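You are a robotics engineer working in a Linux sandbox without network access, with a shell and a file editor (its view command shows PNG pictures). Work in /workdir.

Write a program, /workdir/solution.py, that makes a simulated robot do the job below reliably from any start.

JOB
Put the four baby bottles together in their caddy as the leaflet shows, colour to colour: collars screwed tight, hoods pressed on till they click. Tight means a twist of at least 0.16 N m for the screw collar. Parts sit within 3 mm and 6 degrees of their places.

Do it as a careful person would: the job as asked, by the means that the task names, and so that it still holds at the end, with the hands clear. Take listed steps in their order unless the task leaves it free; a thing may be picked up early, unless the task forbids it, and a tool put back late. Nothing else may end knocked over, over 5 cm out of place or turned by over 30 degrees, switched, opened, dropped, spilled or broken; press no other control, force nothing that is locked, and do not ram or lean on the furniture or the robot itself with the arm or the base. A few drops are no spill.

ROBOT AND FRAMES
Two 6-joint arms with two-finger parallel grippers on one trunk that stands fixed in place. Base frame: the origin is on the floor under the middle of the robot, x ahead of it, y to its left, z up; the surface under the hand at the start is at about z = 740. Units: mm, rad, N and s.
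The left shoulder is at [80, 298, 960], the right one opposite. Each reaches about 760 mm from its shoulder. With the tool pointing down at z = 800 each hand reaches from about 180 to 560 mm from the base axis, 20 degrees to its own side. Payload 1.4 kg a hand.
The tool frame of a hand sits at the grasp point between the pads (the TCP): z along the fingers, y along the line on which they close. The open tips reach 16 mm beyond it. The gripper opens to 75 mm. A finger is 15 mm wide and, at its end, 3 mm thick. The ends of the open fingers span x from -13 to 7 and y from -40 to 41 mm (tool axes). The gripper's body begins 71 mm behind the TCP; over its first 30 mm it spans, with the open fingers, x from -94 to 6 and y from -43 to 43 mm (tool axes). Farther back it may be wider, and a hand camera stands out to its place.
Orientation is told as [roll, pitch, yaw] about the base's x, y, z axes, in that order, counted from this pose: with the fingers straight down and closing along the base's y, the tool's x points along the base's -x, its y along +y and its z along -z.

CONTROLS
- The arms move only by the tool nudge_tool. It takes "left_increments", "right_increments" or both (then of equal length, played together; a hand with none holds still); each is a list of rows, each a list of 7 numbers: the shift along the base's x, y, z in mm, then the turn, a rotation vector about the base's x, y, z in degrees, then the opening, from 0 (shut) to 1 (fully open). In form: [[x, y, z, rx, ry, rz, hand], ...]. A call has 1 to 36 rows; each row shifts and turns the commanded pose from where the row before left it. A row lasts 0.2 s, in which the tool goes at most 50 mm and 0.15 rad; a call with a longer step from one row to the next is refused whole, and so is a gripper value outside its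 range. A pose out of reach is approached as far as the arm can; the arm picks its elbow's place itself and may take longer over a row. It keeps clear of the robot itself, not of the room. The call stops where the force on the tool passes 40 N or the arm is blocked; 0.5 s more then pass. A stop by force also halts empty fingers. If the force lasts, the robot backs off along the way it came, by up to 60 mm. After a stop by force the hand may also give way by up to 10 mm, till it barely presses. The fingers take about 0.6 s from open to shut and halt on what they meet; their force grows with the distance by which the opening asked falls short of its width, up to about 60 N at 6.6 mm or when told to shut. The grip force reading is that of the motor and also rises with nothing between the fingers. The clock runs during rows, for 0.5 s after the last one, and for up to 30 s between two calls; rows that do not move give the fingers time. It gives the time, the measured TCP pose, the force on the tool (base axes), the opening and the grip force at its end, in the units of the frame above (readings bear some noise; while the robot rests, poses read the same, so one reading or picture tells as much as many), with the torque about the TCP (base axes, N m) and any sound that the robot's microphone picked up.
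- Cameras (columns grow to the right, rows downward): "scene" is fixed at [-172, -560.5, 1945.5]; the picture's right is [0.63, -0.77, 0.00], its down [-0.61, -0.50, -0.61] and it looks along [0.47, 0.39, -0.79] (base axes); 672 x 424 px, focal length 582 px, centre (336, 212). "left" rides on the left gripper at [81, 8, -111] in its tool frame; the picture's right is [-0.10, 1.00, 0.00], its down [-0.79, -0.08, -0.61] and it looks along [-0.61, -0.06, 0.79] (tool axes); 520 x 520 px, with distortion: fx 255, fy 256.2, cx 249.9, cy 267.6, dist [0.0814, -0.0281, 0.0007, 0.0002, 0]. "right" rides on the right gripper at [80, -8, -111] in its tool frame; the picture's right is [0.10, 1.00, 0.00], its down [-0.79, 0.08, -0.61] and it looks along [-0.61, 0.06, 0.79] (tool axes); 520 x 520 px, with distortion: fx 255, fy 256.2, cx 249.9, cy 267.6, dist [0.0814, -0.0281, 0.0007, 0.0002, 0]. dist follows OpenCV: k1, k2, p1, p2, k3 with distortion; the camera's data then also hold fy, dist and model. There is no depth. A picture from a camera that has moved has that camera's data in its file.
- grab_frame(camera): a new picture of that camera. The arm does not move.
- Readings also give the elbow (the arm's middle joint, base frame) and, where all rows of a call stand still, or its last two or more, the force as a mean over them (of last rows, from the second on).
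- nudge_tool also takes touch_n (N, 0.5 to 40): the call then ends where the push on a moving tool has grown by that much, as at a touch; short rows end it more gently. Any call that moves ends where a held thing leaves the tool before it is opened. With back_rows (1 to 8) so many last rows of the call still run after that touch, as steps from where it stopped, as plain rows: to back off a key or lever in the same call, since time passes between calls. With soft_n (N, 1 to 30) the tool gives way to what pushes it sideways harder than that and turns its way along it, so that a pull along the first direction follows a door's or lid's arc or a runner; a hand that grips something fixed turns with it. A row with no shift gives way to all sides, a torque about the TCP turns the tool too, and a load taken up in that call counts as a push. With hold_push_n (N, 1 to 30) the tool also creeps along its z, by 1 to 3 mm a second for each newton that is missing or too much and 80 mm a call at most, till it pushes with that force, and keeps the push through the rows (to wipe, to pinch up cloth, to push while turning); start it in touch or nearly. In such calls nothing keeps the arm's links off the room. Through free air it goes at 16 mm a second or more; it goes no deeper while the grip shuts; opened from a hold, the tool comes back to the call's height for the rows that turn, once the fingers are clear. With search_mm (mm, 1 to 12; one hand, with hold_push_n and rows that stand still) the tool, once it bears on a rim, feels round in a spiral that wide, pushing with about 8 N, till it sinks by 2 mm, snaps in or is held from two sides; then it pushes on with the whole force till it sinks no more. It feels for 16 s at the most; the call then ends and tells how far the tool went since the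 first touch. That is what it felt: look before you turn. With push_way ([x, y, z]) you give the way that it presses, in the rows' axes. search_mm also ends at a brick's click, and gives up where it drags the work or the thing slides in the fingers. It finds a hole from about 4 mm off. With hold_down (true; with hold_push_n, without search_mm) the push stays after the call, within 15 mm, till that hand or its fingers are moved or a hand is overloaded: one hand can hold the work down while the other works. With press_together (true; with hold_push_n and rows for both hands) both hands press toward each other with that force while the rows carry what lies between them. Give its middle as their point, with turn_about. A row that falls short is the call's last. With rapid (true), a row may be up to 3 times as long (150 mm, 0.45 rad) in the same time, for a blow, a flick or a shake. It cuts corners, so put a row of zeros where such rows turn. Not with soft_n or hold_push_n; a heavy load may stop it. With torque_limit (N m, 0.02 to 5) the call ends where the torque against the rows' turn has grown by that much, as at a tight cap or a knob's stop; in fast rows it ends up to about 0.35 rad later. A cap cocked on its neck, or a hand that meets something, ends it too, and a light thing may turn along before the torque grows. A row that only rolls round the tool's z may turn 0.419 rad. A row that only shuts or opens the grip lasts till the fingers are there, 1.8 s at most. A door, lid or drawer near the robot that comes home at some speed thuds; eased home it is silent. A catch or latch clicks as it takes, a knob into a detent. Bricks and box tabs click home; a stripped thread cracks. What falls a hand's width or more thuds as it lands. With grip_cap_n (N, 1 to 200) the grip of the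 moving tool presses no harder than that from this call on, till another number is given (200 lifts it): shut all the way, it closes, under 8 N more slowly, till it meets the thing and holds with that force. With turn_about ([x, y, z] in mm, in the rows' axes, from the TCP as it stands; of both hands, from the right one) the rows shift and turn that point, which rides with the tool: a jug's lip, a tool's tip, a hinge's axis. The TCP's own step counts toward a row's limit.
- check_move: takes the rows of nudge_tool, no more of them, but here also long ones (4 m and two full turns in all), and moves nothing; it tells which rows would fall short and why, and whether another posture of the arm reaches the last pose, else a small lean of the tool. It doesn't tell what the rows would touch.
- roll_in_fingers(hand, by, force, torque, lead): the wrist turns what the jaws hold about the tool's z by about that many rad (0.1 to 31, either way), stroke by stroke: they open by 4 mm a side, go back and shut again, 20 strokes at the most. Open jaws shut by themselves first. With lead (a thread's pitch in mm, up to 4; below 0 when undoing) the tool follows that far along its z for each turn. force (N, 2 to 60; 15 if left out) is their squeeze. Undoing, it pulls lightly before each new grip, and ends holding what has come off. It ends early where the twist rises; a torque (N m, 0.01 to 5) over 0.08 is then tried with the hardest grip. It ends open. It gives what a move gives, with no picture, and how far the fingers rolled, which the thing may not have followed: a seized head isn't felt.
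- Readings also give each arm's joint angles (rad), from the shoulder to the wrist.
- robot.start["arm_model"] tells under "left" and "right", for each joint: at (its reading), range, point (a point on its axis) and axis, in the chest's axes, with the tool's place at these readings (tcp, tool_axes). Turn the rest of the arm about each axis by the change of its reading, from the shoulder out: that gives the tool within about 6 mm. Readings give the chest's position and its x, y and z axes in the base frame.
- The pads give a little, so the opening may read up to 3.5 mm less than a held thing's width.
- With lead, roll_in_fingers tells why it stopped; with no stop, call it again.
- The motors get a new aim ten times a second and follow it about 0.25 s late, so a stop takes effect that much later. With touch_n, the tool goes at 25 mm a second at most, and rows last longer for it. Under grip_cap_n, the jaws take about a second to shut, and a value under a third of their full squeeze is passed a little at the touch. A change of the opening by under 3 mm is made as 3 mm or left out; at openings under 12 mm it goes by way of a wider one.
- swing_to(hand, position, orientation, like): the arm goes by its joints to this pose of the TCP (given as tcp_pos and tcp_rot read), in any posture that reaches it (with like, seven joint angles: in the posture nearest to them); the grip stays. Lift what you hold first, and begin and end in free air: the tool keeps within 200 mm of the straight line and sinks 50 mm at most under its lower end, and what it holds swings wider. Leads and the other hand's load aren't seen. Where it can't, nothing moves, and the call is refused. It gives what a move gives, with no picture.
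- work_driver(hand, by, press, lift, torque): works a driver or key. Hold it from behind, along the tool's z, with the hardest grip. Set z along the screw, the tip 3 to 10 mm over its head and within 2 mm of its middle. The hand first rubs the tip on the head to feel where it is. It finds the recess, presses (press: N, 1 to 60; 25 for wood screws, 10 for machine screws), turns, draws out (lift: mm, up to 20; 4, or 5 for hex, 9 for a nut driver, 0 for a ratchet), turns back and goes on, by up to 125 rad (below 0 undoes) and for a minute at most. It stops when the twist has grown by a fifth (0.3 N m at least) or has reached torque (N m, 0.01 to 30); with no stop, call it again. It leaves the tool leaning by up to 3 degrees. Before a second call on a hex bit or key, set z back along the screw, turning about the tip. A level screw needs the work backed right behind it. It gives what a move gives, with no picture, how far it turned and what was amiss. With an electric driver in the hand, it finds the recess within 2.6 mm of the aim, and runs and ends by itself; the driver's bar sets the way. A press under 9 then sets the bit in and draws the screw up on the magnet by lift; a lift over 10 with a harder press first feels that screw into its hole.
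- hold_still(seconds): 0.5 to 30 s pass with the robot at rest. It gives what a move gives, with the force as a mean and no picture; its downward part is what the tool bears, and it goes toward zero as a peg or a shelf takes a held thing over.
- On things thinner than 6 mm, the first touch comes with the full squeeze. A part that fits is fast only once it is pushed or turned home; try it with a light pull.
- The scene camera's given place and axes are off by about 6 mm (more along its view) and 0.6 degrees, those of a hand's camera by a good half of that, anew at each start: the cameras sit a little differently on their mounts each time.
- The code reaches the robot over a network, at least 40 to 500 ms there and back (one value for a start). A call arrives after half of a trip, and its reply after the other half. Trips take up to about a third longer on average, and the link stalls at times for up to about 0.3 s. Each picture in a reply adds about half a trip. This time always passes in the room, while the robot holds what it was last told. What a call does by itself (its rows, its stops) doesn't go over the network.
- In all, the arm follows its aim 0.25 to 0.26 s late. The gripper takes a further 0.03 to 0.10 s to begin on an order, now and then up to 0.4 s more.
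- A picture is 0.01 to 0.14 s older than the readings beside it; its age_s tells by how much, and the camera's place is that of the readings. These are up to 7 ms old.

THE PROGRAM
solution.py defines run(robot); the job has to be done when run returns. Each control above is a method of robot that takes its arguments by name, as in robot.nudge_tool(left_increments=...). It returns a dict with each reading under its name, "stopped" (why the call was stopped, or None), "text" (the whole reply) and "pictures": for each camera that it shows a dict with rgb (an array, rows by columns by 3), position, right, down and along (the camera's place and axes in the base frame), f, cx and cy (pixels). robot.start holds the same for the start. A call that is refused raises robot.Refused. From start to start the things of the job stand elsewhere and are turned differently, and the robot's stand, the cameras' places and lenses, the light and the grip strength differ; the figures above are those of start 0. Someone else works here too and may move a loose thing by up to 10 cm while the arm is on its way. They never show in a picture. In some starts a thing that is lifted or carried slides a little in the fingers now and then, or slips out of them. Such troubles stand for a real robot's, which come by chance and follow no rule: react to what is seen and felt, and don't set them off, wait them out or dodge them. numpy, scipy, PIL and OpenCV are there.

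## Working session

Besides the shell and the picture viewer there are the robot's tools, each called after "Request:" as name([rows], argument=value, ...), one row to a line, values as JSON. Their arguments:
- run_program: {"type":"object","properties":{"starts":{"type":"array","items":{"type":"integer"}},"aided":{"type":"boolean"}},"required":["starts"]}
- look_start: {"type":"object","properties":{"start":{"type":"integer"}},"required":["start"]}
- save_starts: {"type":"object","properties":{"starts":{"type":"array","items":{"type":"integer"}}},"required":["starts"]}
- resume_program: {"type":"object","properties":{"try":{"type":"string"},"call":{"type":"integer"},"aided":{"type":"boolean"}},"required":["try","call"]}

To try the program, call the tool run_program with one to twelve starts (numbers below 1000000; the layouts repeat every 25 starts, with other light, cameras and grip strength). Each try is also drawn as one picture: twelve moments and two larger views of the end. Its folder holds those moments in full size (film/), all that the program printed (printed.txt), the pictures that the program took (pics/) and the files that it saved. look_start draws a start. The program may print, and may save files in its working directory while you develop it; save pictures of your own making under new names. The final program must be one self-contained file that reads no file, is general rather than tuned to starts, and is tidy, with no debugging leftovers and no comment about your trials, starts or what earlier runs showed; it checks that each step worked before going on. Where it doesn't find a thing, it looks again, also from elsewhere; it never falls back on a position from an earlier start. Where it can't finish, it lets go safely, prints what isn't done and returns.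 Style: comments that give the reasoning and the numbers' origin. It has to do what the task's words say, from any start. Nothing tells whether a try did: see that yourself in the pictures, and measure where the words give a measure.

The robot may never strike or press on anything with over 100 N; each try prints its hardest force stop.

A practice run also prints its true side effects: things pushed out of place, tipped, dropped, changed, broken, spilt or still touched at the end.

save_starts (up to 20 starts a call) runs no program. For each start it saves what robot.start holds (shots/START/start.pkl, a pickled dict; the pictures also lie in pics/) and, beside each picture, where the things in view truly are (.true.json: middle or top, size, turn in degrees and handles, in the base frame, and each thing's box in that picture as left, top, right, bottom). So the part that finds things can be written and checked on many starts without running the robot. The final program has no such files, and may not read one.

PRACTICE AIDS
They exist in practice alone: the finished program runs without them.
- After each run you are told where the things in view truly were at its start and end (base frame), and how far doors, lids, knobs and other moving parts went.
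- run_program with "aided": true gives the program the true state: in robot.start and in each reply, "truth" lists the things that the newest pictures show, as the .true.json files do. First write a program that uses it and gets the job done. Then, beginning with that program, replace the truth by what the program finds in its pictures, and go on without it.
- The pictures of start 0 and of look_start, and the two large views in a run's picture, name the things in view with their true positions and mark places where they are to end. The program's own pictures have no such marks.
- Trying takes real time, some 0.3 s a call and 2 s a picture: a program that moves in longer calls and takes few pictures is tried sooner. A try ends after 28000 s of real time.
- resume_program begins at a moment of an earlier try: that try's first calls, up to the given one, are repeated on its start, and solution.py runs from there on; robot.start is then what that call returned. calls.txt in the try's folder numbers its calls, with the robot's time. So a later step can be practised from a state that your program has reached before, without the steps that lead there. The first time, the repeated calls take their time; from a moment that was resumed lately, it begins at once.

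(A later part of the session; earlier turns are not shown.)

```bash
cd /workdir; cat src/5_arm.py src/6_plan.py
```

```text
# --------------------------------------------------------------------------- moving an arm

# Measured by pressing on the table: each joint is a spring (N m per rad) that stays short of
# its aim by a band of friction (rad).  A call stops as blocked at 0.175 rad off the aim.
STIFFNESS = np.array([80.0, 80, 80, 10, 10, 10])
FRICTION = np.array([2.2, 5.5, 4.5, 4.0, 3.8, 3.3]) / 1000
MOST_BEND = .155
OPEN = 75.0


class Trouble(Exception):
    """A step did not work out; the job looks at what is there and plans anew."""


def bend(side, q, press):
    """How far past q the joints have to aim for the tool to press down with this force."""
    return -levers(side, q)[..., 2, :] / 1000 * press / STIFFNESS


def most_press(side, q):
    with np.errstate(divide="ignore"):
        return ((MOST_BEND - FRICTION) / abs(bend(side, q, 1.0))).min(-1)


def margins(q):
    """How far each joint is from the end of its range; below 0 where there is no posture."""
    return np.nan_to_num(np.minimum(q - LOW, HIGH - q), nan=-1)


def between(start, goal, count):
    shares = np.arange(1, count + 1)[:, None] / count
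    return pose(turn(shares * turn_of(goal[:3, :3] @ start[:3, :3].T)) @ start[:3, :3],
                start[:3, 3] + shares * (goal[:3, 3] - start[:3, 3]))


def gap(a, b):
    """The distance and the angle between poses."""
    return norm(a[..., :3, 3] - b[..., :3, 3]), norm(turn_of(a[..., :3, :3] @ np.swapaxes(b[..., :3, :3], -1, -2)))


class Arm:
    """One arm, moved in true coordinates as the map has them."""

    def __init__(self, robot, side, world):
        self.robot, self.side, self.world = robot, side, world
        self.read(robot.start)
        self.aim, self.aim_known = self.q, False    # the posture that the motors are asked for
        self.sag, self.pushed = np.zeros(6), np.zeros(6)
        self.opening, self.load, self.parked = OPEN, None, False
        self.back = None                            # the way out, while the fingers are round something

    def read(self, reply):
        self.q = np.delete(np.array(reply[self.side + "_joint angles"], float), 2)
        self.width, self.said = reply[self.side + "_grip_width"], reply["text"]

    @property
    def tool(self):
        return self.world.tool(self.side, self.q)

    def play(self, aims, **options):
        """Send the motors through these postures, one to a row.  Gives why it stopped, if it did."""
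        aims = np.clip(aims, LOW + (.01, .01, .13, .01, .01, .01), HIGH - .01)
        steps = [self.aim]
        for aim in aims:                            # a row goes 50 mm and 0.15 rad at the most
            distance, angle = gap(*chain(self.side, np.array([steps[-1], aim]))[0])
            steps += list(np.linspace(steps[-1], aim, 2 + int(max(distance / 45, angle / .135)))[1:])
        tools = chain(self.side, np.array(steps))[0]
        turns = turn_of(tools[1:, :3, :3] @ np.swapaxes(tools[:-1, :3, :3], 1, 2))
        rows = np.c_[np.diff(tools[:, :3, 3], axis=0), np.degrees(turns), np.full(len(turns), self.opening / OPEN)]
        self.parked = False
        for first in range(0, len(rows), 36):
            reply = self.robot.nudge_tool(**{self.side + "_increments": rows[first:first + 36].tolist()}, **options)
            self.read(reply)
            if reply["stopped"] or "out of reach" in self.said:
                # The robot then aims at where the hand is, and no longer where the rows left it.
                self.aim, self.aim_known, self.pushed = self.q, False, np.zeros(6)
                return reply["stopped"] or "out of reach"
            self.aim = steps[min(first + 36, len(rows))]
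        return None

    def follow(self, path, press=0.0, touching=False, **options):
        """Make the joints read along a path, pressing down with `press` (a number, or one for each step)."""
        start, goal, slack, aims = self.q, self.q, self.aim - self.q - self.pushed, []
        for q, force in zip(path, np.broadcast_to(press, len(path))):
            moving = abs(q - goal) > .0012          # about the readings' noise
            slack = np.where(moving, self.sag + FRICTION * np.sign(q - goal), slack)
            goal, self.pushed = np.where(moving, q, goal), bend(self.side, q, force)
            aims.append(goal + slack + self.pushed)
        stop = self.play(aims, **options)
        if not (stop or touching or np.any(press)):
            self.sag = np.clip(self.sag + .6 * (goal - self.q) * (goal != start), -.02, .02)
        return stop

    def joints(self, tools):
        path = np.array([self.world.joints(self.side, tool) for tool in tools])
        if (margins(path) < (.01, .01, .12, .01, .01, .01)).any():
            raise Trouble("a place is out of reach")
        return path

    def must(self, stop):
        if stop:
            raise Trouble(f"the {self.side} arm stopped: {stop}")

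    def line(self, goal, step=10.0, touching=False):
        """Go straight to a pose, `step` mm to a row."""
        distance, angle = gap(self.tool, goal)
        self.must(self.follow(self.joints(between(self.tool, goal, 1 + int(max(distance / step, angle / .06)))),
                              touching=touching))

    def settle(self, goal, step=10.0, within=.8):
        """Go to a pose, and correct till the readings agree with it."""
        for _ in range(4):
            distance, angle = gap(self.tool, goal)
            if distance < within and angle < .012:
                break
            self.line(goal, step)

    def leave(self):
        """Draw the fingers off what they are round, as far as the arm can."""
        back, self.back = self.back, None
        if back is None:
            return
        shifts = np.array([.05, .12, .22, .35, .5, .67, .84, 1])[:, None] * back + 2 * UP
        path = np.array([self.world.joints(self.side, tool) for tool in shifted(self.tool, shifts)])
        path = path[np.cumprod((margins(path) > (.01, .01, .12, .01, .01, .01)).all(1)) > 0]
        if len(path):
            self.follow(path, touching=True)

    def relax(self):
        """Take the strain out of the arm, so that it does not jump when the fingers open."""
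        self.pushed = np.zeros(6)
        self.play([self.q + self.sag])

    def open(self, width):
        self.opening = min(width, OPEN)
        self.play([self.aim])

    def shut(self, force):
        self.opening = 0.0
        self.play([self.aim], grip_cap_n=force)

    def find_aim(self):
        """Rows are steps from the last aim, which is only roughly known at the start and after a stop."""
        tool = chain(self.side, self.q)[0]
        try:
            self.read(self.robot.swing_to(
                hand=self.side, position=tool[:3, 3].tolist(), like=np.insert(self.q, 2, 0).tolist(),
                orientation=Rotation.from_matrix(tool[:3, :3] @ DOWN).as_euler("xyz").tolist()))
        except self.robot.Refused:
            return
        self.aim, self.aim_known = solve_chain(self.side, tool), True

    def route(self, goal, room):
        """Postures from here to the goal: up, across and down, as low as the room allows."""
        load = self.load.points() if self.load else np.zeros((0, 3))
        width = max(self.width, self.opening)
        points = np.vstack([hand_points(self.side, width)[0], load])
        ends = np.array([self.q, goal])
        lowest = apply(self.world.tool(self.side, ends), points)[..., 2].min(1) - TABLE
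        best, best_lack = None, np.inf
        for level in (0, 70, 105, 135, 165, 195, 225, 255, 290):
            corners = [ends[0], *(raised(q, max(0, level - low)) for q, low in zip(ends, lowest)), ends[1]]
            path = np.vstack([np.linspace(a, b, 2 + int(abs(b - a).max() / .015)) for a, b in zip(corners, corners[1:])])
            tools = self.world.tool(self.side, path)
            clear = room.clearance(self.side, tools, width, load)
            distance, angle = gap(tools[1:], tools[:-1])
            way = np.r_[0, np.cumsum(np.maximum(distance, 290 * np.maximum(angle, abs(np.diff(path, axis=0)).max(1))))]
            # 25 mm from everything, but for the two ends, which may lie nearer to things.
            wanted = np.minimum.reduce([np.full(len(way), 25), clear[0] - 3 + way / 8, clear[-1] - 3 + (way[-1] - way) / 8])
            lack = (wanted - clear).max()
            if lack < best_lack - 2:
                best, best_lack = (path, way), lack
            if lack <= 0:
                break
        path, way = best
        marks = [0.0]                               # 34 mm to a row, easing in and out
        while marks[-1] < way[-1]:
            marks.append(marks[-1] + min(34, 10 + .6 * marks[-1], 5 + .4 * (way[-1] - marks[-1])))
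        return np.stack([np.interp(marks[1:] or marks, way, column) for column in path.T], 1)

    def travel(self, goal, room):
        """Go through free air to a posture."""
        self.must(self.follow(self.route(goal, room)))
        if not self.aim_known:
            self.find_aim()

    def park(self, room):
        """Wait high up at the arm's own side, out of the other's way."""
        if not self.parked:
            self.opening = OPEN
            self.travel(np.array([-.87, .05, 1.7, 1.25, np.pi / 2, 0]), room)
            self.parked = True


# --------------------------------------------------------------------------- grips and plans

class Grip:
    """A way to take a part: the fingers close square to its axis, and may lean and spin about it.

    `height` is where the pads' lowest corner comes on the part.  `leans` (degrees) is the range of
    the angle between the fingers and the axis; above 0 the camera's side goes down.  Under -48 the
    finger's wide back would come lower than its tip.  `width` is the opening that the grip reads.
    """

    def __init__(self, height, leans, opening, width, force, depth=8.0, fits=True):
        self.height, self.opening, self.width, self.force, self.fits = height, opening, width, force, fits
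        self.depth = depth                          # the axis crosses the pads so far past the TCP
        self.leans = np.radians(np.concatenate([np.arange(a, b + 1, 6) for a, b in zip(leans[::2], leans[1::2])]))

    def tools(self, position, axis, spins):
        """The tool's poses for all leans (rows) and spins (columns)."""
        rotation = about(1, -self.leans) @ DOWN
        level = self.height + (16 - self.depth) * abs(np.cos(self.leans)) + 7.5 * abs(np.sin(self.leans))
        own = pose(rotation, level[:, None] * UP - self.depth * rotation[..., 2])
        return along(position, axis) @ pose(about(2, spins), np.zeros(3)) @ own[:, None]


# The second grips of the vent (its tube) and the teat (its nipple) serve only to fetch them.
GRIPS = {"bottle": [Grip(55, (-48, 78), 75, 52.8, 25)],
         "vent": [Grip(2.7, (-48, 84), 36, 23.4, 15), Grip(-42, (-126, -60, 84, 126), 28, 8.5, 15, 11, fits=False)],
         "teat": [Grip(4.5, (-48, 66), 52, 29, 5), Grip(26, (30, 72), 34, 9, 8, 10, fits=False)],
         "collar": [Grip(3, (-48, 60), 72, 52.5, 25)],
         "hood": [Grip(5, (-48, 66), 72, 53, 20)]}
SPINS = np.radians(np.arange(0, 360, 7.5))
STANDOFF = 60.0                                     # from here the fingers are clear of any part that they will take
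RELAY = 3.0                                         # what it costs to set a part down on the way


class Choices:
    """All ways for one arm to take one grip at one place, with what each costs (inf: impossible).

    `shifts` are further places, relative to this one, that the hand has to get to with the part.
    """

    def __init__(self, world, room, side, grip, position, axis, shifts=(), spins=SPINS):
        self.side, self.grip = side, grip
        self.tools = grip.tools(position, axis, spins)
        self.q = world.joints(side, self.tools)
        self.cost = np.full(self.tools.shape[:2], np.inf)
        self.back = np.zeros(self.tools.shape[:2] + (3,))
        index = np.nonzero((margins(self.q) > 0).all(-1))
        if not len(index[0]):
            return
        tools = self.tools[index]

        def strain(tools, ease=0):
            """Near a joint's end the arm cannot correct its aim, and near things it must not err."""
            left = margins(world.joints(side, tools))
            elbow, rest = left[:, 2], np.delete(left, 2, 1).min(1)
            clear = room.clearance(side, tools, grip.opening)
            cost = (np.maximum(.6 - elbow, 0) / .3) ** 2 + (np.maximum(.2 - rest, 0) / .15) ** 2
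            cost += (np.maximum(12 + ease - clear, 0) / 5) ** 2
            return np.where((elbow > .2) & (rest > .05) & (clear >= 3), cost, np.inf)

        cost = np.max([strain(shifted(tools, shift)) for shift in [np.zeros(3), *shifts]], 0)
        keep = np.isfinite(cost)
        index, tools, cost = tuple(i[keep] for i in index), tools[keep], cost[keep]
        # The hand comes and goes along its fingers, where the camera keeps the part in view, or else upright.
        backs = np.array([unit(UP / 2 - tools[:, :3, 2]), UP + 0 * tools[:, :3, 2]]) * STANDOFF
        extra = np.array([np.maximum(strain(shifted(tools, back / 2)), strain(shifted(tools, back))) for back in backs])
        extra[1] += .8
        self.back[index] = backs[extra.argmin(0), np.arange(len(tools))]
        eyes = apply(shifted(tools, self.back[index] / 2), MOUNT[side][None, :3, 3])
        view = room.distance(eyes + np.linspace(.15, .75, 7)[:, None] * (position + 10 * UP - eyes)).min(1)
        self.cost[index] = (np.maximum(cost, extra.min(0)) + 1.2 * (view < 4) + .08 * self.q[index][:, 5] ** 2
                            + .5 * np.arccos(-tools[:, 2, 2].clip(-1, 1)) ** 2
                            + grip.fits * .4 * (grip.leans[index[0]] - .25) ** 2)
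        for tool in room.shunned:
            distance, angle = gap(tools, tool)
            self.cost[index] += 3 * ((distance < 25) & (angle < .4))


class Station:
    """A place where a part is, or could be put, with the cheapest way there for each arm, grip and lean."""

    def __init__(self, world, room, kind, position, axis, shifts, base=None):
        self.position, self.axis, self.shifts = position, axis, shifts
        self.base = base                            # the cup or bottle, if this is a seat
        self.choices = [Choices(world, room, side, grip, position, axis, shifts) for side in SIDE for grip in GRIPS[kind]]
        self.options = [(choices, lean) for choices in self.choices for lean in range(len(choices.cost))]
        self.cost = np.concatenate([c.cost.min(1) + (np.inf if base and not c.grip.fits else 0) for c in self.choices])

    def best(self, option):
        """The tool's pose, and the shift that takes it clear of the part."""
        choices, lean = self.options[option]
        spin = choices.cost[lean].argmin()
        return choices.tools[lean, spin], choices.back[lean, spin]


class Hop:
    """Taking a part at one station and putting it down at another, in one grip."""

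    def __init__(self, body, source, target):
        self.body, self.source, self.target = body, source, target
        self.option = (source.cost + target.cost).argmin()
        choices, _ = source.options[self.option]
        self.side, self.grip = choices.side, choices.grip
        self.take, self.put = source.best(self.option), target.best(self.option)


def cheapest(source, target, stops):
    """The cost of the best way with up to two stops, and the station that it goes to first."""
    cost, first = (source.cost + target.cost).min(), target
    if stops:
        costs = np.array([stop.cost for stop in stops])
        onward = (costs + target.cost).min(1) + RELAY
        onward = np.minimum(onward, ((costs[:, None] + costs).min(2) + onward).min(1) + RELAY)
        total = (costs + source.cost).min(1) + onward
        if total.min() < cost:
            cost, first = total.min(), stops[total.argmin()]
    return cost, first


def aimed(tool, inside, position, axis):
    """The pose nearest to `tool` in which a part, lying in the hand as `inside`, is at this place."""
    rotation = turn(swing(tool[:3, :3] @ inside[1], axis)) @ tool[:3, :3]
    return pose(rotation, position - rotation @ inside[0])


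class Load:
    """A part in the hand, and how it lies there (tool axes)."""

    def __init__(self, body, hop, tool):
        self.body, self.grip, self.option = body, hop.grip, hop.option
        position, axis = body.in_view(tool)
        self.position, self.axis = position * (1, 0, 1), unit(axis * (1, 0, 1))    # the fingers centre it
        self.trust(1)

    def trust(self, looseness):
        """Take the present pose as the one to expect.  A part slides along the pads and pivots between them."""
        self.anchor = self.position, self.axis
        lever = carried(self.position - (0, 0, self.grip.depth))
        self.covariance = lever @ np.diag(np.square([1.2 * looseness, .4, 1.2 * looseness, .015, .04 * looseness, .015])) @ lever.T

    @property
    def inside(self):
        return self.position, self.axis

    def points(self):
        return np.vstack([rings.reshape(-1, 3) for rings in rings_of(self.body.layers, *self.inside, count=8)])

    def in_view(self, mount):
        return (self.position - mount[:3, 3]) @ mount[:3, :3], self.axis @ mount[:3, :3]

    def check(self, view, mount, width, others):
        """Measure how the part lies in the hand.  False if it is not seen there."""
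        into, span = both(mount[:3, :3].T), WHOLE
        if self.body.kind == "teat" and self.grip.fits:
            # It is 33.8 mm wide at rest; the pads give 1.9 mm.  Its nipple is lost in the hand's shadow.
            view, span = view.squeezed(mount, min(1, (width + 1.9) / 33.8)), (-1, 16)
        wide = into @ (9 * self.covariance + spread(.5, .5, .01)) @ into.T
        sighting = sight(view, self.body.layers, *self.in_view(mount), others, wide, 9, span)
        if not sighting:
            return False
        rows = sighting.rows @ into
        for looseness in (1, 6):
            self.position, self.axis = self.anchor
            if looseness > 1:                       # it has slid
                self.trust(looseness)
            misfit = sighting.misfit(*self.in_view(mount))
            pull = np.linalg.solve(rows @ self.covariance @ rows.T + np.eye(5), misfit)
            change = self.covariance @ rows.T @ pull
            self.position, self.axis = self.position + change[:3], turn(change[3:]) @ self.axis
            if misfit @ pull < 20:
                break
        if looseness > 1:
            self.trust(1.5)
        return True
```

```bash
cd /workdir; cat src/7_bench.py
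```

```text
# --------------------------------------------------------------------------- looking and fetching

def lookout(side, heading, reach, height, tilt, roll):
    """The posture for a hand so far from its shoulder, leant outward and rolled (degrees; arrays too)."""
    heading, tilt, roll = np.radians([SIDE[side] * heading, tilt, SIDE[side] * roll])
    facing = about(2, heading)
    place = SHOULDER[side] * (1, 1, 0) + facing[..., 0] * np.expand_dims(reach, -1) + UP * np.expand_dims(height, -1)
    return solve_chain(side, pose(facing @ about(1, -tilt) @ about(2, roll) @ DOWN, place))


# A near and a far arc of overlapping pictures cover all that an arm can reach.
SWEEP = [(35, 230, 960, 0, 0), (-10, 230, 960, 0, 20), (-50, 300, 995, 0, 0), (-50, 420, 980, 10, -30),
         (-25, 490, 960, 20, 30), (-10, 360, 990, 5, -50), (10, 470, 960, 20, -20), (30, 420, 980, 10, 40)]
LOOKOUTS = np.reshape(np.meshgrid(np.arange(-60, 49, 18), (250, 330, 410, 490), 990, (0, 15, 30), np.arange(-90, 91, 45)), (5, -1))
LATTICE = np.stack(np.meshgrid(*(np.arange(a, b, 25) for a, b in WORK_AREA.T), TABLE + 15), -1).reshape(-1, 3)

# For each kind: the height of its seat over the cup's foot (a bottle) or the bottle's (the rest);
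# the rise from which it goes straight down; and the rise just short of the first touch.
SEATS = {"bottle": (8.0, 37, 29), "vent": (100.0, 91, 11), "teat": (101.5, 24, 12),
         "collar": (95.0, 57, 12), "hood": (102.0, 50, 9)}


class Bench:
    """The table as the robot knows it, and how a part is found, taken and put down."""

    def __init__(self, robot):
        self.robot, self.world, self.ground = robot, Map(dict(MOUNT)), Ground()
        self.arms = {side: Arm(robot, side, self.world) for side in SIDE}
        self.fixed = np.full(CELLS, 110, np.uint8)  # till the table is known, a bottle may stand anywhere
        self.cups, self.lenses = {}, {}
        self.doubt = np.ones(len(LATTICE))          # how likely an unknown part is at each lattice point
        self.shunned = []                           # tool poses that led to trouble

    def caddy(self):
        return caddy_pose(np.array([self.cups[colour].position for colour in COLOURS]))

    def room(self, *without):
        bodies = [body for body in self.world.bodies if body not in without]
        return Room(self.fixed, bodies, self.caddy() if self.cups else None, self.shunned)

    def use(self, side):
        """The arm of this side, with the other one out of its way."""
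        for arm in self.arms.values():
            if arm.side != side and not arm.parked:
                arm.park(self.room())
        return self.arms[side]

    # ---- looking

    def picture(self, arm):
        return View(self.robot.grab_frame(camera=arm.side)["pictures"][arm.side])

    def look(self, arm):
        view, mount, held = self.picture(arm), self.world.mounts[arm.side], []
        view.hide_fingers(mount, arm.width)
        if arm.load:
            arm.load.check(view, mount, arm.width, self.solids(arm.side, arm.q, view))
            held = solids_of(arm.load.body.layers, *arm.load.in_view(mount))
        self.world.observe(arm.side, arm.q, view, held)
        self.ground.carve(view, self.world.camera(arm.side, arm.q)[0], held + self.solids(arm.side, arm.q, view))
        return view

    def solids(self, side, q, view):
        return [solid for solids in self.world.ahead(view, self.world.camera(side, q)[0]).values() for solid in solids]

    def sees(self, body):
        return body in self.world.bodies and body.last == self.world.looks

    def in_sight(self, side, postures, points, room):
        """Which points (columns) the camera shows in each posture (rows)."""
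        view, cameras = self.lenses[side], self.world.tool(side, postures) @ self.world.mounts[side]
        own, eyes = apply(inverse(cameras), points), cameras[:, None, :3, 3]
        seen = view.shows(view.project(own)) & (own[..., 2] > 30) & (norm(own) < 480)
        for height in (35, 55, 75, 100):
            share = (TABLE + height - points[:, 2:]) / (eyes[..., 2:] - points[:, 2:])
            seen &= (room.heights[cells_of(points + share * (eyes - points))] < height) | (share[..., 0] < 0)
        return seen

    def survey(self):
        """Sweep both cameras over the table, and learn the cameras' mounts and the arms' errors."""
        shots, room = [], self.room()
        for side in SIDE:
            arm = self.use(side)
            for view in SWEEP:
                arm.travel(lookout(side, *view), room)
                shots.append((side, arm.q, self.picture(arm)))
            views = [view for _, _, view in shots[-len(SWEEP):]]
            self.world.mounts[side], self.lenses[side] = find_mount(side, views, arm.width), views[0]
            for view in views:
                view.hide_fingers(self.world.mounts[side], arm.width)
        for _ in range(2):                          # the first pass only finds the arms' errors
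            self.world.restart()
            for shot in shots:
                self.world.observe(*shot)
        for side, q, view in shots:
            self.ground.carve(view, self.world.camera(side, q)[0], self.solids(side, q, view))
        self.ground.outline_table()
        self.fixed = self.ground.heights()
        self.doubt *= self.ground.table[cells_of(LATTICE)]
        room = self.room()
        for side, q, _ in shots:
            self.doubt[self.in_sight(side, q[None], LATTICE, room)[0]] *= .3

    def suspect(self, place):
        """A part is gone from here.  It is most likely near: others move things by 10 cm at the most."""
        near = np.exp(-(norm(LATTICE[:, :2] - place[:2]) / 110) ** 2)
        self.doubt = np.maximum(self.doubt, (.03 + near) * self.ground.table[cells_of(LATTICE)])

    def search(self, found, least=0, most=14):
        """Look from wherever most is still to be seen, till `found()` holds."""
        visited = [np.r_[SIDE[side], arm.q] for side, arm in self.arms.items()]
        for count in range(most):
            if count >= least and found():
                return True
            room, offers = self.room(), []
            unsure = [b.position + HEIGHT[b.kind] * UP for b in self.world.bodies if b.seen < 2]
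            points = np.vstack([LATTICE, *unsure])
            weights = np.r_[self.doubt, np.full(len(unsure), 20 * self.doubt.max())]
            for side, arm in self.arms.items():
                postures = lookout(side, *LOOKOUTS)
                postures = postures[(margins(postures) > (.1, .1, .3, .1, .1, .1)).all(1)]
                postures = postures[room.clearance(side, self.world.tool(side, postures), OPEN) >= 25]
                seen = self.in_sight(side, postures, points, room)
                gain = seen @ weights / (3 + abs(postures - arm.q).max(1) + arm.parked)
                for other in visited:               # what was not made out from there will not be now
                    gain *= np.minimum(abs(np.c_[np.full(len(gain), SIDE[side]), postures] - other).max(1) / .6, 1) ** 2
                offers.append((gain.max(), side, postures[gain.argmax()], seen[gain.argmax(), :len(LATTICE)]))
            _, side, posture, seen = max(offers, key=lambda offer: offer[0])
            arm = self.use(side)
            arm.opening = OPEN
            arm.travel(posture, room)
            self.look(arm)
            self.doubt[seen] *= .3
            visited.append(np.r_[SIDE[side], posture])
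        return found()

    def loose(self, kind, colour=None):
        """The parts of a kind that are not yet in place and were seen twice, the latest first."""
        bodies = [b for b in self.world.bodies if b.kind == kind and colour in (None, b.colour) and b.seen >= 2
                  and (kind == "cup" or not b.placed)]
        return sorted(bodies, key=lambda body: -body.last)

    # ---- planning

    def beneath(self, position):
        """The cup at this place with all that is in it."""
        return [b for b in self.world.bodies if b.placed and norm((b.position - position)[:2]) < 25]

    def way_out(self, body):
        """The shifts that get a part free of what it lies in or under."""
        if self.beneath(body.position):
            return [SEATS[body.kind][1] * UP]
        if body.kind != "vent":
            return [20 * UP]
        if body.upright:                            # it hangs in the rack, or leans on it
            return [45 * body.axis, 90 * body.axis]
        tube, flat = body.position - np.outer(np.arange(20, 80, 5), body.axis), unit(body.axis * (1, 1, 0))
        out = next((out for out in range(0, 70, 10) if not self.fixed[cells_of(tube + out * flat)].any()), 70)
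        return [out * flat + 2 * UP, out * flat + 20 * UP] if out else [20 * UP]

    def source(self, body):
        room = self.room(body, *self.beneath(body.position))
        return Station(self.world, room, body.kind, body.position, body.axis, self.way_out(body))

    def stops(self, body, barred=None):
        """Free places on the table where this part could be set down; a vent in any of 8 ways."""
        room = self.room(body)
        free = distance_to((room.heights > 0) | widened(~self.ground.table, 25) | (False if barred is None else barred))
        places = [(x, y, TABLE) for x in range(250, 640, 15) for y in range(-570, 571, 15)]
        places = np.array([p for p in places if min(norm((p - s)[:2]) for s in SHOULDER.values()) < 580])
        # Room for the part and the fingers; the more and the nearer the middle, where both arms get, the better.
        room_left = free[cells_of(places)] - RADIUS[body.kind]
        order = np.argsort(-np.minimum(room_left, 45) + abs(places[:, 1]) / 20 + abs(places[:, 0] - 360) / 20)
        chosen = []
        for place in places[order[room_left[order] > 14]]:
            if len(chosen) < 18 and all(norm(place - other) > 55 for other in chosen):
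                chosen.append(place)
        tilt, height = RESTS[body.kind][0]
        stations = []
        for place in chosen:
            for heading in np.arange(8 if tilt else 1) * np.pi / 4:
                axis = about(2, heading) @ about(1, np.radians(tilt)) @ UP
                position = place + height * UP + 15 * axis * (1, 1, 0)
                if not tilt or min(free[cells_of(position)] - 30, free[cells_of(position - 76 * axis)] - 15) > 0:
                    stations.append(Station(self.world, room, body.kind, position, axis, [20 * UP]))
        return stations

    # ---- taking and putting

    def approach(self, arm, body, tool, back):
        """Bring the fingers round a part, looking on the way, as someone may move it.  Gives the pose reached."""
        inside, planned, glimpses = body.in_view(tool), body.position, 0
        arm.travel(arm.joints([shifted(tool, back)])[0], self.room())
        arm.back = back
        # The last look is from 3 mm higher on the part, where a small error meets neither table nor flange.
        for shift in (None, .5 * back + 3 * body.axis, 3 * body.axis):
            if shift is not None:
                arm.settle(shifted(tool, shift), within=.8 + norm(shift) / 20)
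            self.look(arm)
            glimpses += self.sees(body)
            if body not in self.world.bodies or norm(body.position - planned) > 15 or shift is not None and not glimpses:
                if not glimpses and not body.placed:
                    self.world.remove(body)
                self.suspect(planned)
                raise Trouble(f"the {body.colour} {body.kind} is not where it was")
            tool = aimed(tool, inside, body.position, body.axis)
        arm.settle(tool, 4)
        return tool

    def take(self, arm, hop):
        body, grip = hop.body, hop.grip
        arm.opening = grip.opening
        self.approach(arm, body, *hop.take)
        arm.shut(grip.force)
        if abs(arm.width - grip.width) > 4:
            self.world.loosen(body, body.rest_spread(8))
            self.shunned.append(hop.take[0])
            raise Trouble(f"the fingers closed to {arm.width:.0f} mm on the {body.colour} {body.kind}")
        arm.load, start = Load(body, hop, arm.tool), arm.tool
        self.world.remove(body)
        arm.back = hop.source.shifts[-1]
        for shift in hop.source.shifts:
            arm.line(shifted(start, shift), 6)
        arm.back = None
        self.look(arm)

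    def put(self, arm, station, tool, back):
        """Set the part in the hand down at a station, which may be a seat that the map keeps track of."""
        load, base = arm.load, station.base
        rise, near = SEATS[load.body.kind][1:] if base else (20, 6)

        def place():
            return base.position + SEATS[load.body.kind][0] * UP if base else station.position

        def goal(over):
            return aimed(tool, load.inside, place() + over * UP, station.axis)

        arm.travel(arm.joints([goal(rise + 6)])[0], self.room())
        self.look(arm)
        arm.settle(goal(rise), within=1.5)
        arm.back = rise * UP
        arm.settle(goal(near), 6)
        for _ in range(3 if base else 0):
            self.look(arm)
            if gap(arm.tool, goal(near))[0] < 1:
                break
            arm.settle(goal(near), 4, .6)
        # Aiming 2.5 mm past the seat presses with about 1 N.  A part that catches on a rim is led round a small circle.
        for aside in [0] + [2.5 * about(2, angle)[0] for angle in np.arange(6) * np.pi / 3] + [0]:
            arm.line(shifted(goal(-2.5), aside), 3, touching=True)
            # A squeezed teat stays up to 5 mm short on the vent's knob, and drops home once it is let go.
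            if arm.tool[2, 3] - goal(0)[2, 3] < (6 if load.body.kind == "teat" else 2) or not base:
                break
        else:
            raise Trouble(f"the {load.body.colour} {load.body.kind} does not go down on its seat")
        arm.relax()
        body, arm.load = load.body, None
        body.position, body.axis = np.r_[apply(arm.tool, load.position[None])[0, :2], place()[2]], station.axis
        body.seen, body.missed = 1, 0
        self.world.add(body, spread(2, 2, .04) if base and body.kind != "bottle" else body.rest_spread(3))
        arm.open(load.grip.opening)
        arm.back = back
        arm.leave()
        self.look(arm)
        if not self.sees(body):
            self.suspect(body.position)

    def carry(self, body, source, target):
        hop = Hop(body, source, target)
        arm = self.use(hop.side)
        self.take(arm, hop)
        self.put(arm, target, *hop.put)

    def set_aside(self, body, barred):
        source, stops = self.source(body), self.stops(body, barred)
        costs = [(source.cost + stop.cost).min() for stop in stops]
        if min(costs, default=np.inf) == np.inf:
            raise Trouble(f"the {body.colour} {body.kind} is in the way and cannot be moved")
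        self.carry(body, source, stops[np.argmin(costs)])

    def recover(self):
        """After trouble: draw the hands back, and leave them empty."""
        for arm in self.arms.values():
            if arm.load and abs(arm.width - arm.load.grip.width) > 7:
                arm.load = None
                self.suspect(arm.tool[:3, 3])
            if not arm.load and not arm.opening:
                arm.relax()
                arm.open(arm.width + 14)
            arm.leave()
            if arm.load:
                self.look(arm)
                stop = min(self.stops(arm.load.body), key=lambda stop: stop.cost[arm.load.option])
                self.put(arm, stop, *stop.best(arm.load.option))
```

```bash
cd /workdir; cat src/8_job.py; cat wrap.py build.py
```

```text
# --------------------------------------------------------------------------- the job

CUP = Grip(13, (-24, 66), 75, 64.2, 50)
BAND = Grip(3, (-24, 48), 68, 52.5, 45)             # the collar's knurled band
STEP = Grip(13.3, (-24, 48), 62, 47, 60)            # its narrower top, where the pads bear on the shoulder
TIPS = Grip(47.4, (-12, 48), 0, 0, 10, 16)          # shut fingers on the hood's flat top
CLOCKWISE = -np.radians(np.arange(0, 360, 4))
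TIGHT, CLICKED = 89.5, 100.5                        # heights over the bottle's foot of a collar and a hood that are home
STEPS = ("bottle", "vent", "teat", "collar", "hood")


class Stroke:
    """A turn of a collar by one arm, in one grip and lean, while it presses down."""

    def __init__(self, choices, lean, spins, press):
        self.side, self.grip, self.lean, self.spins, self.press = choices.side, choices.grip, lean, spins, press
        self.backs, self.lift = choices.back[lean, spins], 0.0

    def tools(self, collar):
        return self.grip.tools(collar.position + self.lift * UP, UP, CLOCKWISE[self.spins])[self.lean]


class Job(Bench):
    """The leaflet's steps."""

    def __init__(self, robot):
        super().__init__(robot)
        self.done = {colour: [] for colour in COLOURS}
        self.home = None                            # where the caddy was found

    def open_seats(self, kind):
        return [colour for colour in COLOURS if kind not in self.done[colour]]

    def parts(self, kind):
        """One loose part for each open seat of this kind, as far as they are known."""
        if kind in ("vent", "teat"):
            return self.loose(kind)[:len(self.open_seats(kind))]
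        return [body for colour in self.open_seats(kind) for body in self.loose(kind, colour)[:1]]

    def complete(self, *kinds):
        return all(len(self.parts(kind)) == len(self.open_seats(kind)) for kind in kinds)

    def attempt(self, step, *arguments, tries=8):
        """Repeat a step till it says that it is done."""
        while tries:
            try:
                self.recover()
                if step(*arguments):
                    return
            except Trouble as trouble:
                print(f"Trying again: {trouble}.")
                tries -= 1
        raise Trouble("too many tries went wrong")

    def find_all(self):
        self.search(lambda: self.complete("cup", *STEPS), least=3)
        if not self.complete("cup"):
            raise Trouble("the caddy was not found")
        self.cups = {cup.colour: cup for cup in self.parts("cup")}
        self.home = self.caddy()
        footprint(plate_of(self.home), self.ground.plates)
        self.fixed = self.ground.heights()
        return True

    # ---- the caddy

    def caddy_move(self):
        """A slide that brings the cups near enough to press on, and the parts that stand in its way.

        A bottle spins in its cup unless it is pressed down with some 24 N, which an arm gives up to
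        550 mm from its shoulder.  The caddy stays within 42 mm and 25 degrees of its place.
        """
        caddy, cups = self.caddy(), np.array([cup.position for cup in self.cups.values()])
        shifts = [(x, y, 0) for x in range(-42, 1, 6) for y in range(-42, 43, 6) if np.hypot(x, y) <= 42]
        goals = np.array([caddy] + [pose(about(2, angle) @ self.home[:3, :3], self.home[:3, 3] + shift)
                                    for shift in shifts for angle in np.radians(np.arange(-24, 25, 2))])
        moved = apply(goals @ inverse(caddy), cups)
        far = np.min([norm(moved[..., :2] - shoulder[:2]) for shoulder in SHOULDER.values()], 0).max(1)
        slide = norm(moved - cups).max(1)
        cost = np.maximum(far - 500, 0) + 2 * np.maximum(far - 535, 0) + .1 * slide + 12 * (slide > 1)
        fixed = distance_to(self.fixed > 0)
        others = {b: np.vstack(list(rings_of(b.layers, b.position, b.axis))).reshape(-1, 3)
                  for b in self.world.bodies if not b.placed}
        rim = np.vstack([np.linspace(a, b, 12) for a, b in zip(PLATE, np.roll(PLATE, 1, 0))]) @ np.eye(2, 3)
        best = cost[0], caddy, []
        for index in np.argsort(cost):
            if cost[index] >= best[0]:
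                break
            way = between(caddy, goals[index], 4)
            if fixed[cells_of(apply(way, rim))].min() < min(10, fixed[cells_of(apply(caddy, rim))].min()):
                continue
            blockers = [b for b, points in others.items()
                        if (abs(apply(inverse(way), points)[..., :2]) < PLATE.max(0) + 8).all(-1).any()]
            total = cost[index] + sum(3 if b.kind == "bottle" else 8 for b in blockers)
            if total < best[0]:
                best = total, goals[index], blockers
        return best[1:]

    def bring_caddy(self):
        caddy, (goal, blockers) = self.caddy(), self.caddy_move()
        if np.array_equal(goal, caddy):
            return True
        if blockers:
            swept = footprint(np.vstack([plate_of(caddy), plate_of(goal)]))
            self.set_aside(min(blockers, key=lambda body: self.source(body).cost.min()), widened(swept, 12))
            return False
        motion, offers = goal @ inverse(caddy), []
        after = self.room(*self.cups.values())
        for cup in self.cups.values():
            before, end = self.room(cup), apply(motion, cup.position[None])[0]
            for side in SIDE:
                here = Choices(self.world, before, side, CUP, cup.position, UP)
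                there = Choices(self.world, after, side, CUP, end, UP, spins=SPINS + turn_of(motion[:3, :3])[2])
                cost = here.cost + there.cost + norm(cup.position - caddy[:3, 3]) / 60
                best = np.unravel_index(cost.argmin(), cost.shape)
                offers.append((cost[best], side, cup, here.tools[best], here.back[best], there.back[best]))
        cost, side, cup, tool, back, away = min(offers, key=lambda offer: offer[0])
        if cost == np.inf:
            return True
        arm = self.use(side)
        arm.opening = CUP.opening
        self.approach(arm, cup, tool, back)
        arm.shut(CUP.force)
        if abs(arm.width - CUP.width) > 4:
            raise Trouble("the caddy is not in the fingers")
        start = arm.tool
        try:
            arm.settle(motion @ start, 4, 2)
        finally:
            moved = arm.tool @ inverse(start)
            for each in self.cups.values():
                each.position = np.r_[apply(moved, each.position[None])[0, :2], each.position[2]]
                self.world.loosen(each, spread(5, 0, 0))
            footprint(plate_of(self.caddy()), self.ground.plates)
        arm.relax()
        arm.open(CUP.opening)
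        self.look(arm)
        arm.back = away
        arm.leave()
        self.look(arm)
        return False

    # ---- the parts

    def seat(self, kind, colour):
        base, (height, rise, _) = self.cups[colour], SEATS[kind]
        room = self.room(*self.beneath(base.position), *self.lying_on(kind, colour))
        return Station(self.world, room, kind, base.position + height * UP, UP, [rise / 2 * UP, (rise + 6) * UP], base)

    def lying_on(self, kind, colour):
        place = self.cups[colour].position + SEATS[kind][0] * UP
        return [b for b in self.loose(kind) if norm(b.position - place) < 20]

    def seated(self, body, colour):
        """Whether a part is on its seat, by the task's 3 mm and 6 degrees less what the cameras may err."""
        off = body.position - self.cups[colour].position - SEATS[body.kind][0] * UP
        lowest = -8 if body.kind == "collar" else -3.5
        return norm(off[:2]) < 2.7 and lowest < off[2] < 2 and body.axis[2] > np.cos(np.radians(5))

    def merge(self, body, colour, height):
        """From now on the part is one body with its bottle.  What it hides is no longer looked for."""
        self.done[colour].append(body.kind)
        if body.kind == "bottle":
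            self.world.remove(self.cups[colour])
            body.placed, self.cups[colour] = True, body
            body.layers.append(("cup", colour, -height))
            return
        self.world.remove(body)
        hidden, stack = {"teat": "vent", "hood": "teat"}.get(body.kind), self.cups[colour]
        stack.layers = [layer for layer in stack.layers if layer[0] != hidden] + [(body.kind, body.colour, height)]

    def fit(self, kind):
        """One move towards having a part of this kind on each bottle.  True once all four are there."""
        for colour in self.open_seats(kind):
            for body in self.lying_on(kind, colour):
                if self.seated(body, colour):
                    finish = {"collar": self.screw, "hood": self.click}.get(kind)
                    self.merge(body, colour, finish(body) if finish else SEATS[kind][0])
                    return False
        colours = self.open_seats(kind)
        if not colours:
            return True
        if not self.complete(kind):
            if not self.search(lambda: self.complete(kind)):
                raise Trouble(f"a {kind} is missing")
            return False
        bodies = self.parts(kind)
        sources, seats = [self.source(body) for body in bodies], [self.seat(kind, colour) for colour in colours]
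        fitting = np.array([[body.colour in (colour, "blue", "tan") and self.lying_on(kind, colour) in ([], [body])
                             for colour in colours] for body in bodies])
        for stops in ([], None):
            if stops is None:
                stops = self.stops(bodies[0])
            ways = [[cheapest(source, seat, stops) for seat in seats] for source in sources]
            costs = np.array([[way[0] for way in row] for row in ways])
            pairs = zip(*linear_sum_assignment(np.where(fitting, np.minimum(costs, 60 if stops else 3 * RELAY), 1000)))
            row, column = min(pairs, key=lambda pair: costs[pair])
            if costs[row, column] < 2 * RELAY:
                break
        if costs[row, column] == np.inf:
            self.make_room(bodies[row], seats[column])
        else:
            self.carry(bodies[row], sources[row], ways[row][column][1])
        return False

    def make_room(self, body, seat):
        """Set aside the neighbour without which a part is cheapest to take, or its seat to reach."""
        raise Trouble(f"there is no way to bring the {body.colour} {body.kind}")

    # ---- screwing and pressing

    def stroke(self, collar, grip, presses, least):
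        """The longest clockwise stroke, of `least` degrees or more, under the hardest of these presses."""
        room = self.room(collar, *self.beneath(collar.position))
        both_arms = [Choices(self.world, room, side, grip, collar.position, UP, spins=CLOCKWISE) for side in SIDE]
        for press in presses:
            offers = []
            for choices in both_arms:
                able = (choices.cost < 5) & (most_press(choices.side, choices.q) >= press)
                for lean, row in enumerate(able):
                    for run, in ndimage.find_objects(ndimage.label(np.r_[row, row])[0]):
                        spins = np.arange(run.start, run.stop) % len(row)
                        spins = spins[max(0, len(spins) - 46) // 2:][:46]
                        if len(spins) > least / 4:
                            offers.append((len(spins) - 3 * choices.cost[lean, spins].mean(), choices, lean, spins))
            if offers:
                _, choices, lean, spins = max(offers, key=lambda offer: offer[0])
                return Stroke(choices, lean, spins, press)
        raise Trouble(f"no arm can turn the {collar.colour} collar")

    def twist(self, arm, collar, stroke, **options):
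        """Shut, press, turn and let go.  Gives why the turn stopped, if it did."""
        grip = stroke.grip
        for _ in range(4):
            tools = stroke.tools(collar)
            arm.settle(tools[0], 4)
            arm.shut(grip.force)
            wrong = arm.width - grip.width
            if abs(wrong) < 2.5:
                break
            arm.open(grip.opening)                  # the collar narrows upward, so the width tells the height
            stroke.lift += 1.2 * np.sign(wrong)
        else:
            raise Trouble(f"the {collar.colour} collar is not rightly in the fingers")
        path = arm.joints(tools @ inverse(tools[0]) @ arm.tool)
        arm.must(arm.follow([arm.q] * 4, np.linspace(0, stroke.press, 5)[1:]))
        stop = arm.follow(path[1:], stroke.press, **options)
        if not stop:
            arm.follow([arm.q] * 3, np.linspace(stroke.press, 0, 4)[1:], touching=True)
            arm.relax()
        arm.open(grip.opening)
        self.world.loosen(collar, spread(1, 1, .005))
        self.world.loosen(self.cups[collar.colour], spread(1, 0, 0))
        return stop

    def twist_on(self, collar, stroke, enough, **options):
        """Stroke by stroke till `enough(stop)` holds."""
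        arm = self.use(stroke.side)
        arm.opening = stroke.grip.opening
        self.approach(arm, collar, stroke.tools(collar)[0], stroke.backs[0])
        while True:
            stop = self.twist(arm, collar, stroke, **options)
            tools = stroke.tools(collar)
            now = gap(tools, arm.tool)[1].argmin()
            arm.back = stroke.backs[now]
            if enough(stop):
                break
            arm.must(arm.follow(arm.joints(tools[now::-2])))
            self.look(arm)
        arm.leave()
        self.look(arm)

    def screw(self, collar):
        """Run the collar down and tighten it.

        The bottle turns along at 0.0096 N m for each newton of press, so 24 N leave the collar
        at 0.23 N m, and no twist can strip the thread.
        """
        def run_down(stop):
            collar.turned += 4 * (len(stroke.spins) - 1)
            return collar.turned > 700

        if collar.turned <= 700:                    # it goes down in some 525 degrees
            stroke = self.stroke(collar, BAND, (12,), 30)
            self.twist_on(collar, stroke, run_down)
        stroke, stops = self.stroke(collar, STEP, (28, 26, 24, 22, 20, 18), 36), []
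        self.twist_on(collar, stroke, lambda stop: stops.append(stop) or stop or len(stops) > 3, torque_limit=.18)
        self.twist_on(collar, stroke, lambda stop: True)
        return TIGHT

    def click(self, hood):
        """Press the hood with the shut fingers till it is heard to snap on, which takes some 18 N."""
        room, offers = self.room(hood, *self.beneath(hood.position)), []
        for side in SIDE:
            choices = Choices(self.world, room, side, TIPS, hood.position, UP)
            press = np.minimum(np.nan_to_num(most_press(side, choices.q)), 28)
            best = np.unravel_index((choices.cost - press).argmin(), press.shape)
            offers.append((choices.cost[best] - press[best], side, press[best], choices.tools[best], choices.back[best]))
        cost, side, press, tool, back = min(offers, key=lambda offer: offer[0])
        if cost == np.inf:
            raise Trouble(f"no arm can press the {hood.colour} hood")
        arm = self.use(side)
        arm.opening = 0.0
        tool = self.approach(arm, hood, tool, back)
        arm.line(shifted(tool, -1.5 * UP), 3, touching=True)
        arm.follow([arm.q] * 12, np.linspace(0, press, 13)[1:])
        snapped = "snap" in arm.said
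        arm.follow([arm.q] * 3, np.linspace(press, 0, 4)[1:], touching=True)
        arm.leave()
        self.world.loosen(hood, spread(1, 1.5, .01))
        self.look(arm)
        if not snapped:
            raise Trouble(f"the {hood.colour} hood did not click")
        return CLICKED

    def work(self):
        self.survey()
        self.attempt(self.find_all, tries=2)
        self.attempt(self.bring_caddy)
        for kind in STEPS:
            self.attempt(self.fit, kind)
        for arm in self.arms.values():
            arm.park(self.room())


def run(robot):
    job = Job(robot)
    try:
        job.work()
    except (Trouble, robot.Refused) as trouble:
        print(f"Giving up: {trouble}.")
    for colour in COLOURS:
        missing = [kind for kind in STEPS if kind not in job.done[colour]]
        if missing:
            print(f"Not done on the {colour} bottle: {', '.join(missing)}.")


# =========================================================================== development only
import pickle, time, functools, os, sys, traceback
np.set_printoptions(precision=1, suppress=True, linewidth=200)
cv2.setNumThreads(1)
NM = {'baby bottle': 'bottle', 'vent tube': 'vent', 'teat': 'teat', 'screw collar': 'collar', 'bottle hood': 'hood'}
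class Proxy:
    def __init__(s, robot, n=0):
        s.robot, s.n, s.start, s.Refused, s.clock, s.truth, s.wait = robot, n, robot.start, robot.Refused, robot.start['clock'], None, 0
        s.log = open('log.txt', 'w', buffering=1)
    def __getattr__(s, name):
        def call(**k):
            t = time.time()
            r = getattr(s.robot, name)(**k)
            s.wait += time.time() - t
            s.n += 1
            s.clock = r.get('clock', s.clock)
            if 'truth' in r and name == 'grab_frame': s.truth = r['truth']
            if name != 'grab_frame': s.last = r
            extra = [l for l in r['text'].split('\n') if 'heard' in l or 'reach' in l]
            if r.get('stopped') or extra: L('  !!', r.get('stopped'), extra)
            return r
        return call
def L(*a):
    print(f'{P.n:4d} {P.clock:6.0f}', *a, file=P.log)
def truths(tr):
    out = []
    for t in tr or []:
        c = np.array(t['centre'], float); y = np.radians(t['yaw'])
        if 'caddy' in t['name']: out += [('cup', np.r_[c[:2] + (k - 1.5) * 82 * np.array([np.cos(y), np.sin(y)]), 740], 0) for k in range(4)]
        elif t['name'] in NM:
            k = NM[t['name']]; a = np.radians(t['tilt']); a = np.array([np.sin(a) * np.sin(y), -np.sin(a) * np.cos(y), np.cos(a)])
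            out.append((k, c + a * {'vent': 32.3, 'bottle': -50, 'teat': -20, 'collar': -9, 'hood': -24}[k], t['tilt']))
    return out
def tr(kind, pos):
    c = [t for t in truths(P.truth) if t[0] == kind]
    if not c: return ''
    t = min(c, key=lambda t: norm(t[1] - pos))
    return f'true-est {t[1] - pos} tilt {t[2]}' if norm(t[1] - pos) < 120 else ''
def B(b): return f'{b.colour} {b.kind} {b.position} t{np.degrees(np.arccos(b.axis[2].clip(-1, 1))):.0f} s{b.seen}'
def hook(cls, name, before=None, after=None):
    f = getattr(cls, name)
    @functools.wraps(f)
    def g(s, *a, **k):
        if before: before(s, *a, **k)
        r = f(s, *a, **k)
        if after: after(s, r, *a, **k)
        return r
    setattr(cls, name, g)
FOCUS = []
def after_look(s, view, arm):
    w = s.world; n = sum(b.last == w.looks for b in w.bodies); t = f'  look {arm.side[0]} n{n}'
    if arm.load:
        l = arm.load; p = apply(arm.tool, l.position[None])[0]
        t += f' load {"ok" if l.ok else "UNSEEN"} in {l.position} a{np.degrees(np.arctan2(l.axis[0], -l.axis[2])):.1f} w{arm.width} at {p} {tr(l.body.kind, p)}'
    for b in FOCUS:
        t += f' | {"+" if s.sees(b) else "-" if b in w.bodies else "X"}{B(b)} {tr(b.kind, b.position)}'
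    L(t)
    f = 1.5; im = cv2.resize(np.clip(view.image * 1.2, 0, 255).astype(np.uint8)[:, :, ::-1], None, fx=f, fy=f, interpolation=cv2.INTER_CUBIC)
    cam = w.camera(arm.side, arm.q)[0]; A = {b: S for b, S in w.ahead(view, cam).items()}
    if arm.load: A[arm.load] = solids_of(arm.load.body.layers, *arm.load.in_view(w.mounts[arm.side]))
    al = [x for S in A.values() for x in S]
    for b, S in A.items():
        for x in S:
            if x.colour and x.middle[2] < 330:
                for p in view.project(open_outline(view, x, al)[0])[::2]:
                    cv2.circle(im, tuple(((p + .5) * f).astype(int)), 1, (255, 255, 255) if (b.ok if b is arm.load else b.last == w.looks) else (0, 0, 255), -1)
    cv2.putText(im, str(P.n), (5, 20), 0, .7, (0, 255, 255), 2)
    cv2.imwrite(f'v{P.n:04d}.jpg', im, [cv2.IMWRITE_JPEG_QUALITY, 80])
    QLOG.write(repr((P.n, arm.side, arm.q.tolist(), arm.width)) + '\n')
def focus(*b): FOCUS[:] = [x for x in b if x]
def save(s, name):
    rob = s.robot; s.robot = None
    for a in s.arms.values(): a.robot = None
    lenses = s.lenses; s.lenses = {}
    import copy, gzip
    for k, v in lenses.items():
        v = s.lenses[k] = copy.copy(v); v.masks = v.soft = v.pale = v.wood = None; v.image = np.zeros(v.image.shape[:2] + (0,))
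    pts = s.ground.points; s.ground.points = None
    class Pk(pickle.Pickler):
        def persistent_id(_, o):
            if isinstance(o, type) and globals().get(o.__name__) is o and o.__name__ != 'Rotation': return o.__name__
            if isinstance(o, Grip):
                for k, v in GRIPS.items():
                    if o in v: return (k, v.index(o))
    try:
        with gzip.open(name, 'wb', 1) as f: Pk(f).dump(plain(s))
    except Exception as e: L('save failed', e)
    s.robot, s.lenses, s.ground.points = rob, lenses, pts
    for a in s.arms.values(): a.robot = rob
def plain(s):
    # objects -> nested dicts, so that no class has to be importable
    memo = {}
    def go(o):
        if isinstance(o, (Job, Map, Ground, Arm, Body, View, Load)):
            if id(o) not in memo:
                memo[id(o)] = d = {'__c': type(o).__name__}; d.update({k: go(v) for k, v in vars(o).items()})
            return memo[id(o)]
        if isinstance(o, dict): return {k: go(v) for k, v in o.items()}
        if isinstance(o, list): return [go(v) for v in o]
        return o
    return go(s)
def restore(name, robot=None):
    import gzip
    class Up(pickle.Unpickler):
        def persistent_load(_, k): return GRIPS[k[0]][k[1]]
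    memo = {}
    def go(o):
        if isinstance(o, dict) and '__c' in o:
            if id(o) not in memo:
                c = globals()[o['__c']]; memo[id(o)] = x = c.__new__(c)
                if c is Body: x.__init__(o['kind'], o['colour'], o['position'], o['axis'])
                if c is Job and robot: x.__init__(robot)
                vars(x).update({k: go(v) for k, v in o.items() if k != '__c'})
            return memo[id(o)]
        if isinstance(o, dict): return {k: go(v) for k, v in o.items()}
        if isinstance(o, list): return [go(v) for v in o]
        return o
    s = go(Up(gzip.open(name)).load()); s.robot = robot; s.ground.points = Ground().points
    for a in s.arms.values(): a.robot = robot
    for c, b in vars(s).pop('stacks', {}).items(): s.world.remove(s.cups[c]); s.cups[c] = b; b.layers.append(('cup', c, -8.0))
    return s
def ck(s, *a):
    save(s, f'ck{P.n:04d}.pk'); L('==', *a, f'real {time.time() - T0:.0f} wait {P.wait:.0f}')
def lean(hop): return np.degrees(hop.source.options[hop.option][0].grip.leans[hop.source.options[hop.option][1]]).round()
def install():
    hook(Load, 'check', after=lambda s, r, *a: setattr(s, 'ok', r))
    hook(Bench, 'look', after=after_look)
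    hook(Bench, 'approach', lambda s, arm, body, tool, back: (focus(body), L(' approach', arm.side, B(body), 'q', (100 * s.world.joints(arm.side, tool)).round())))
    hook(Bench, 'take', lambda s, arm, hop: L(' take grip', hop.grip.height, 'lean', lean(hop), 'cost', hop.source.cost[hop.option].round(1), hop.target.cost[hop.option].round(1), 'seat' if hop.target.base else 'RELAY', hop.target.position), lambda s, r, *a: focus())
    hook(Bench, 'put', lambda s, arm, st, tool, back: (focus(st.base), L(' put q', (100 * s.world.joints(arm.side, tool)).round())))
    hook(Map, 'add', after=lambda s, r, b, c: b.seen and FOCUS.append(b))
    hook(Arm, 'shut', after=lambda s, r, f: L('  shut', s.width, P.last[s.side + '_gripper_force']))
    hook(Arm, 'settle', after=lambda s, r, goal, *a, **k: gap(s.tool, goal)[0] > k.get('within', .8) + .3 and L('  settle off', goal[:3, 3] - s.tool[:3, 3]))
    hook(Bench, 'search', lambda s, *a, **k: (focus(), L(' search')))
    hook(Job, 'fit', lambda s, kind: ck(s, 'fit', kind))
    hook(Job, 'bring_caddy', lambda s: ck(s, 'caddy', s.caddy()[:2, 3], [round(min(norm((c.position - x)[:2]) for x in SHOULDER.values())) for c in s.cups.values()]))
    hook(Job, 'find_all', lambda s: ck(s, 'find_all', len(s.world.bodies)), lambda s, r: L('found', {k: len(s.loose(k)) for k in STEPS}, len(s.world.bodies)))
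    hook(Job, 'seated', after=lambda s, r, b, c: L(' seated', r, b.position - s.cups[c].position, B(b)))
    hook(Job, 'stroke', after=lambda s, r, *a: L(' stroke', r.side, 'lean', np.degrees(r.grip.leans[r.lean]).round(), 'deg', 4 * len(r.spins) - 4, 'N', r.press))
    ALOG = open('a.txt', 'w', buffering=1)
    hook(Arm, 'play', after=lambda s, r, aims, **k: ALOG.write(repr((P.n, s.side, len(aims), s.aim.round(5).tolist(), s.q.tolist(), s.sag.round(5).tolist(), bool(s.pushed.any()), bool(r), np.round(aims[-2] if len(aims) > 1 else aims[-1], 5).tolist())) + '\n'))
    hook(Trouble, '__init__', lambda s, *a: L('TROUBLE', *a))
plain_run = run
def run(robot):
    global P, T0, QLOG
    T0 = time.time(); QLOG = open('q.txt', 'w', buffering=1)
    P = Proxy(robot, int(RESUME[-7:-3]) if RESUME else 0); install()
    if RESUME:
        job = restore(RESUME, P); Job.survey = lambda s: None; Job.__new__ = lambda c, *a: job; Job.__init__ = lambda *a: None
        if job.cups: Job.find_all = lambda s: True
        if any(job.done.values()): Job.bring_caddy = lambda s: True
    if UNTIL:
        f = Job.fit
        def fit(s, kind):
            if kind == UNTIL: raise KeyboardInterrupt
            return f(s, kind)
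        Job.fit = fit
    try: plain_run(P)
    except KeyboardInterrupt: pass
    except Exception: traceback.print_exc(file=P.log); print(traceback.format_exc()[-600:])
    L('END'); print('END calls', P.n, 'clock', round(P.clock), 'real', round(time.time() - T0), 'wait', round(P.wait))
import glob,sys
s=''.join(open(f).read() for f in sorted(glob.glob('/workdir/src/*.py'))).rstrip('\n')+'\n'
open('/workdir/main.py','w').write(s)
o=dict(a.split('=') for a in sys.argv[1:] if '=' in a)
d=s+open('/workdir/wrap.py').read()+f"RESUME={o.get('resume')!r}\nUNTIL={o.get('until')!r}\n"+(open(o['extra']).read() if 'extra' in o else '')
open('/workdir/devmain.py','w').write(d)
open('/workdir/solution.py','w').write(s if 'final' in sys.argv else d)
```

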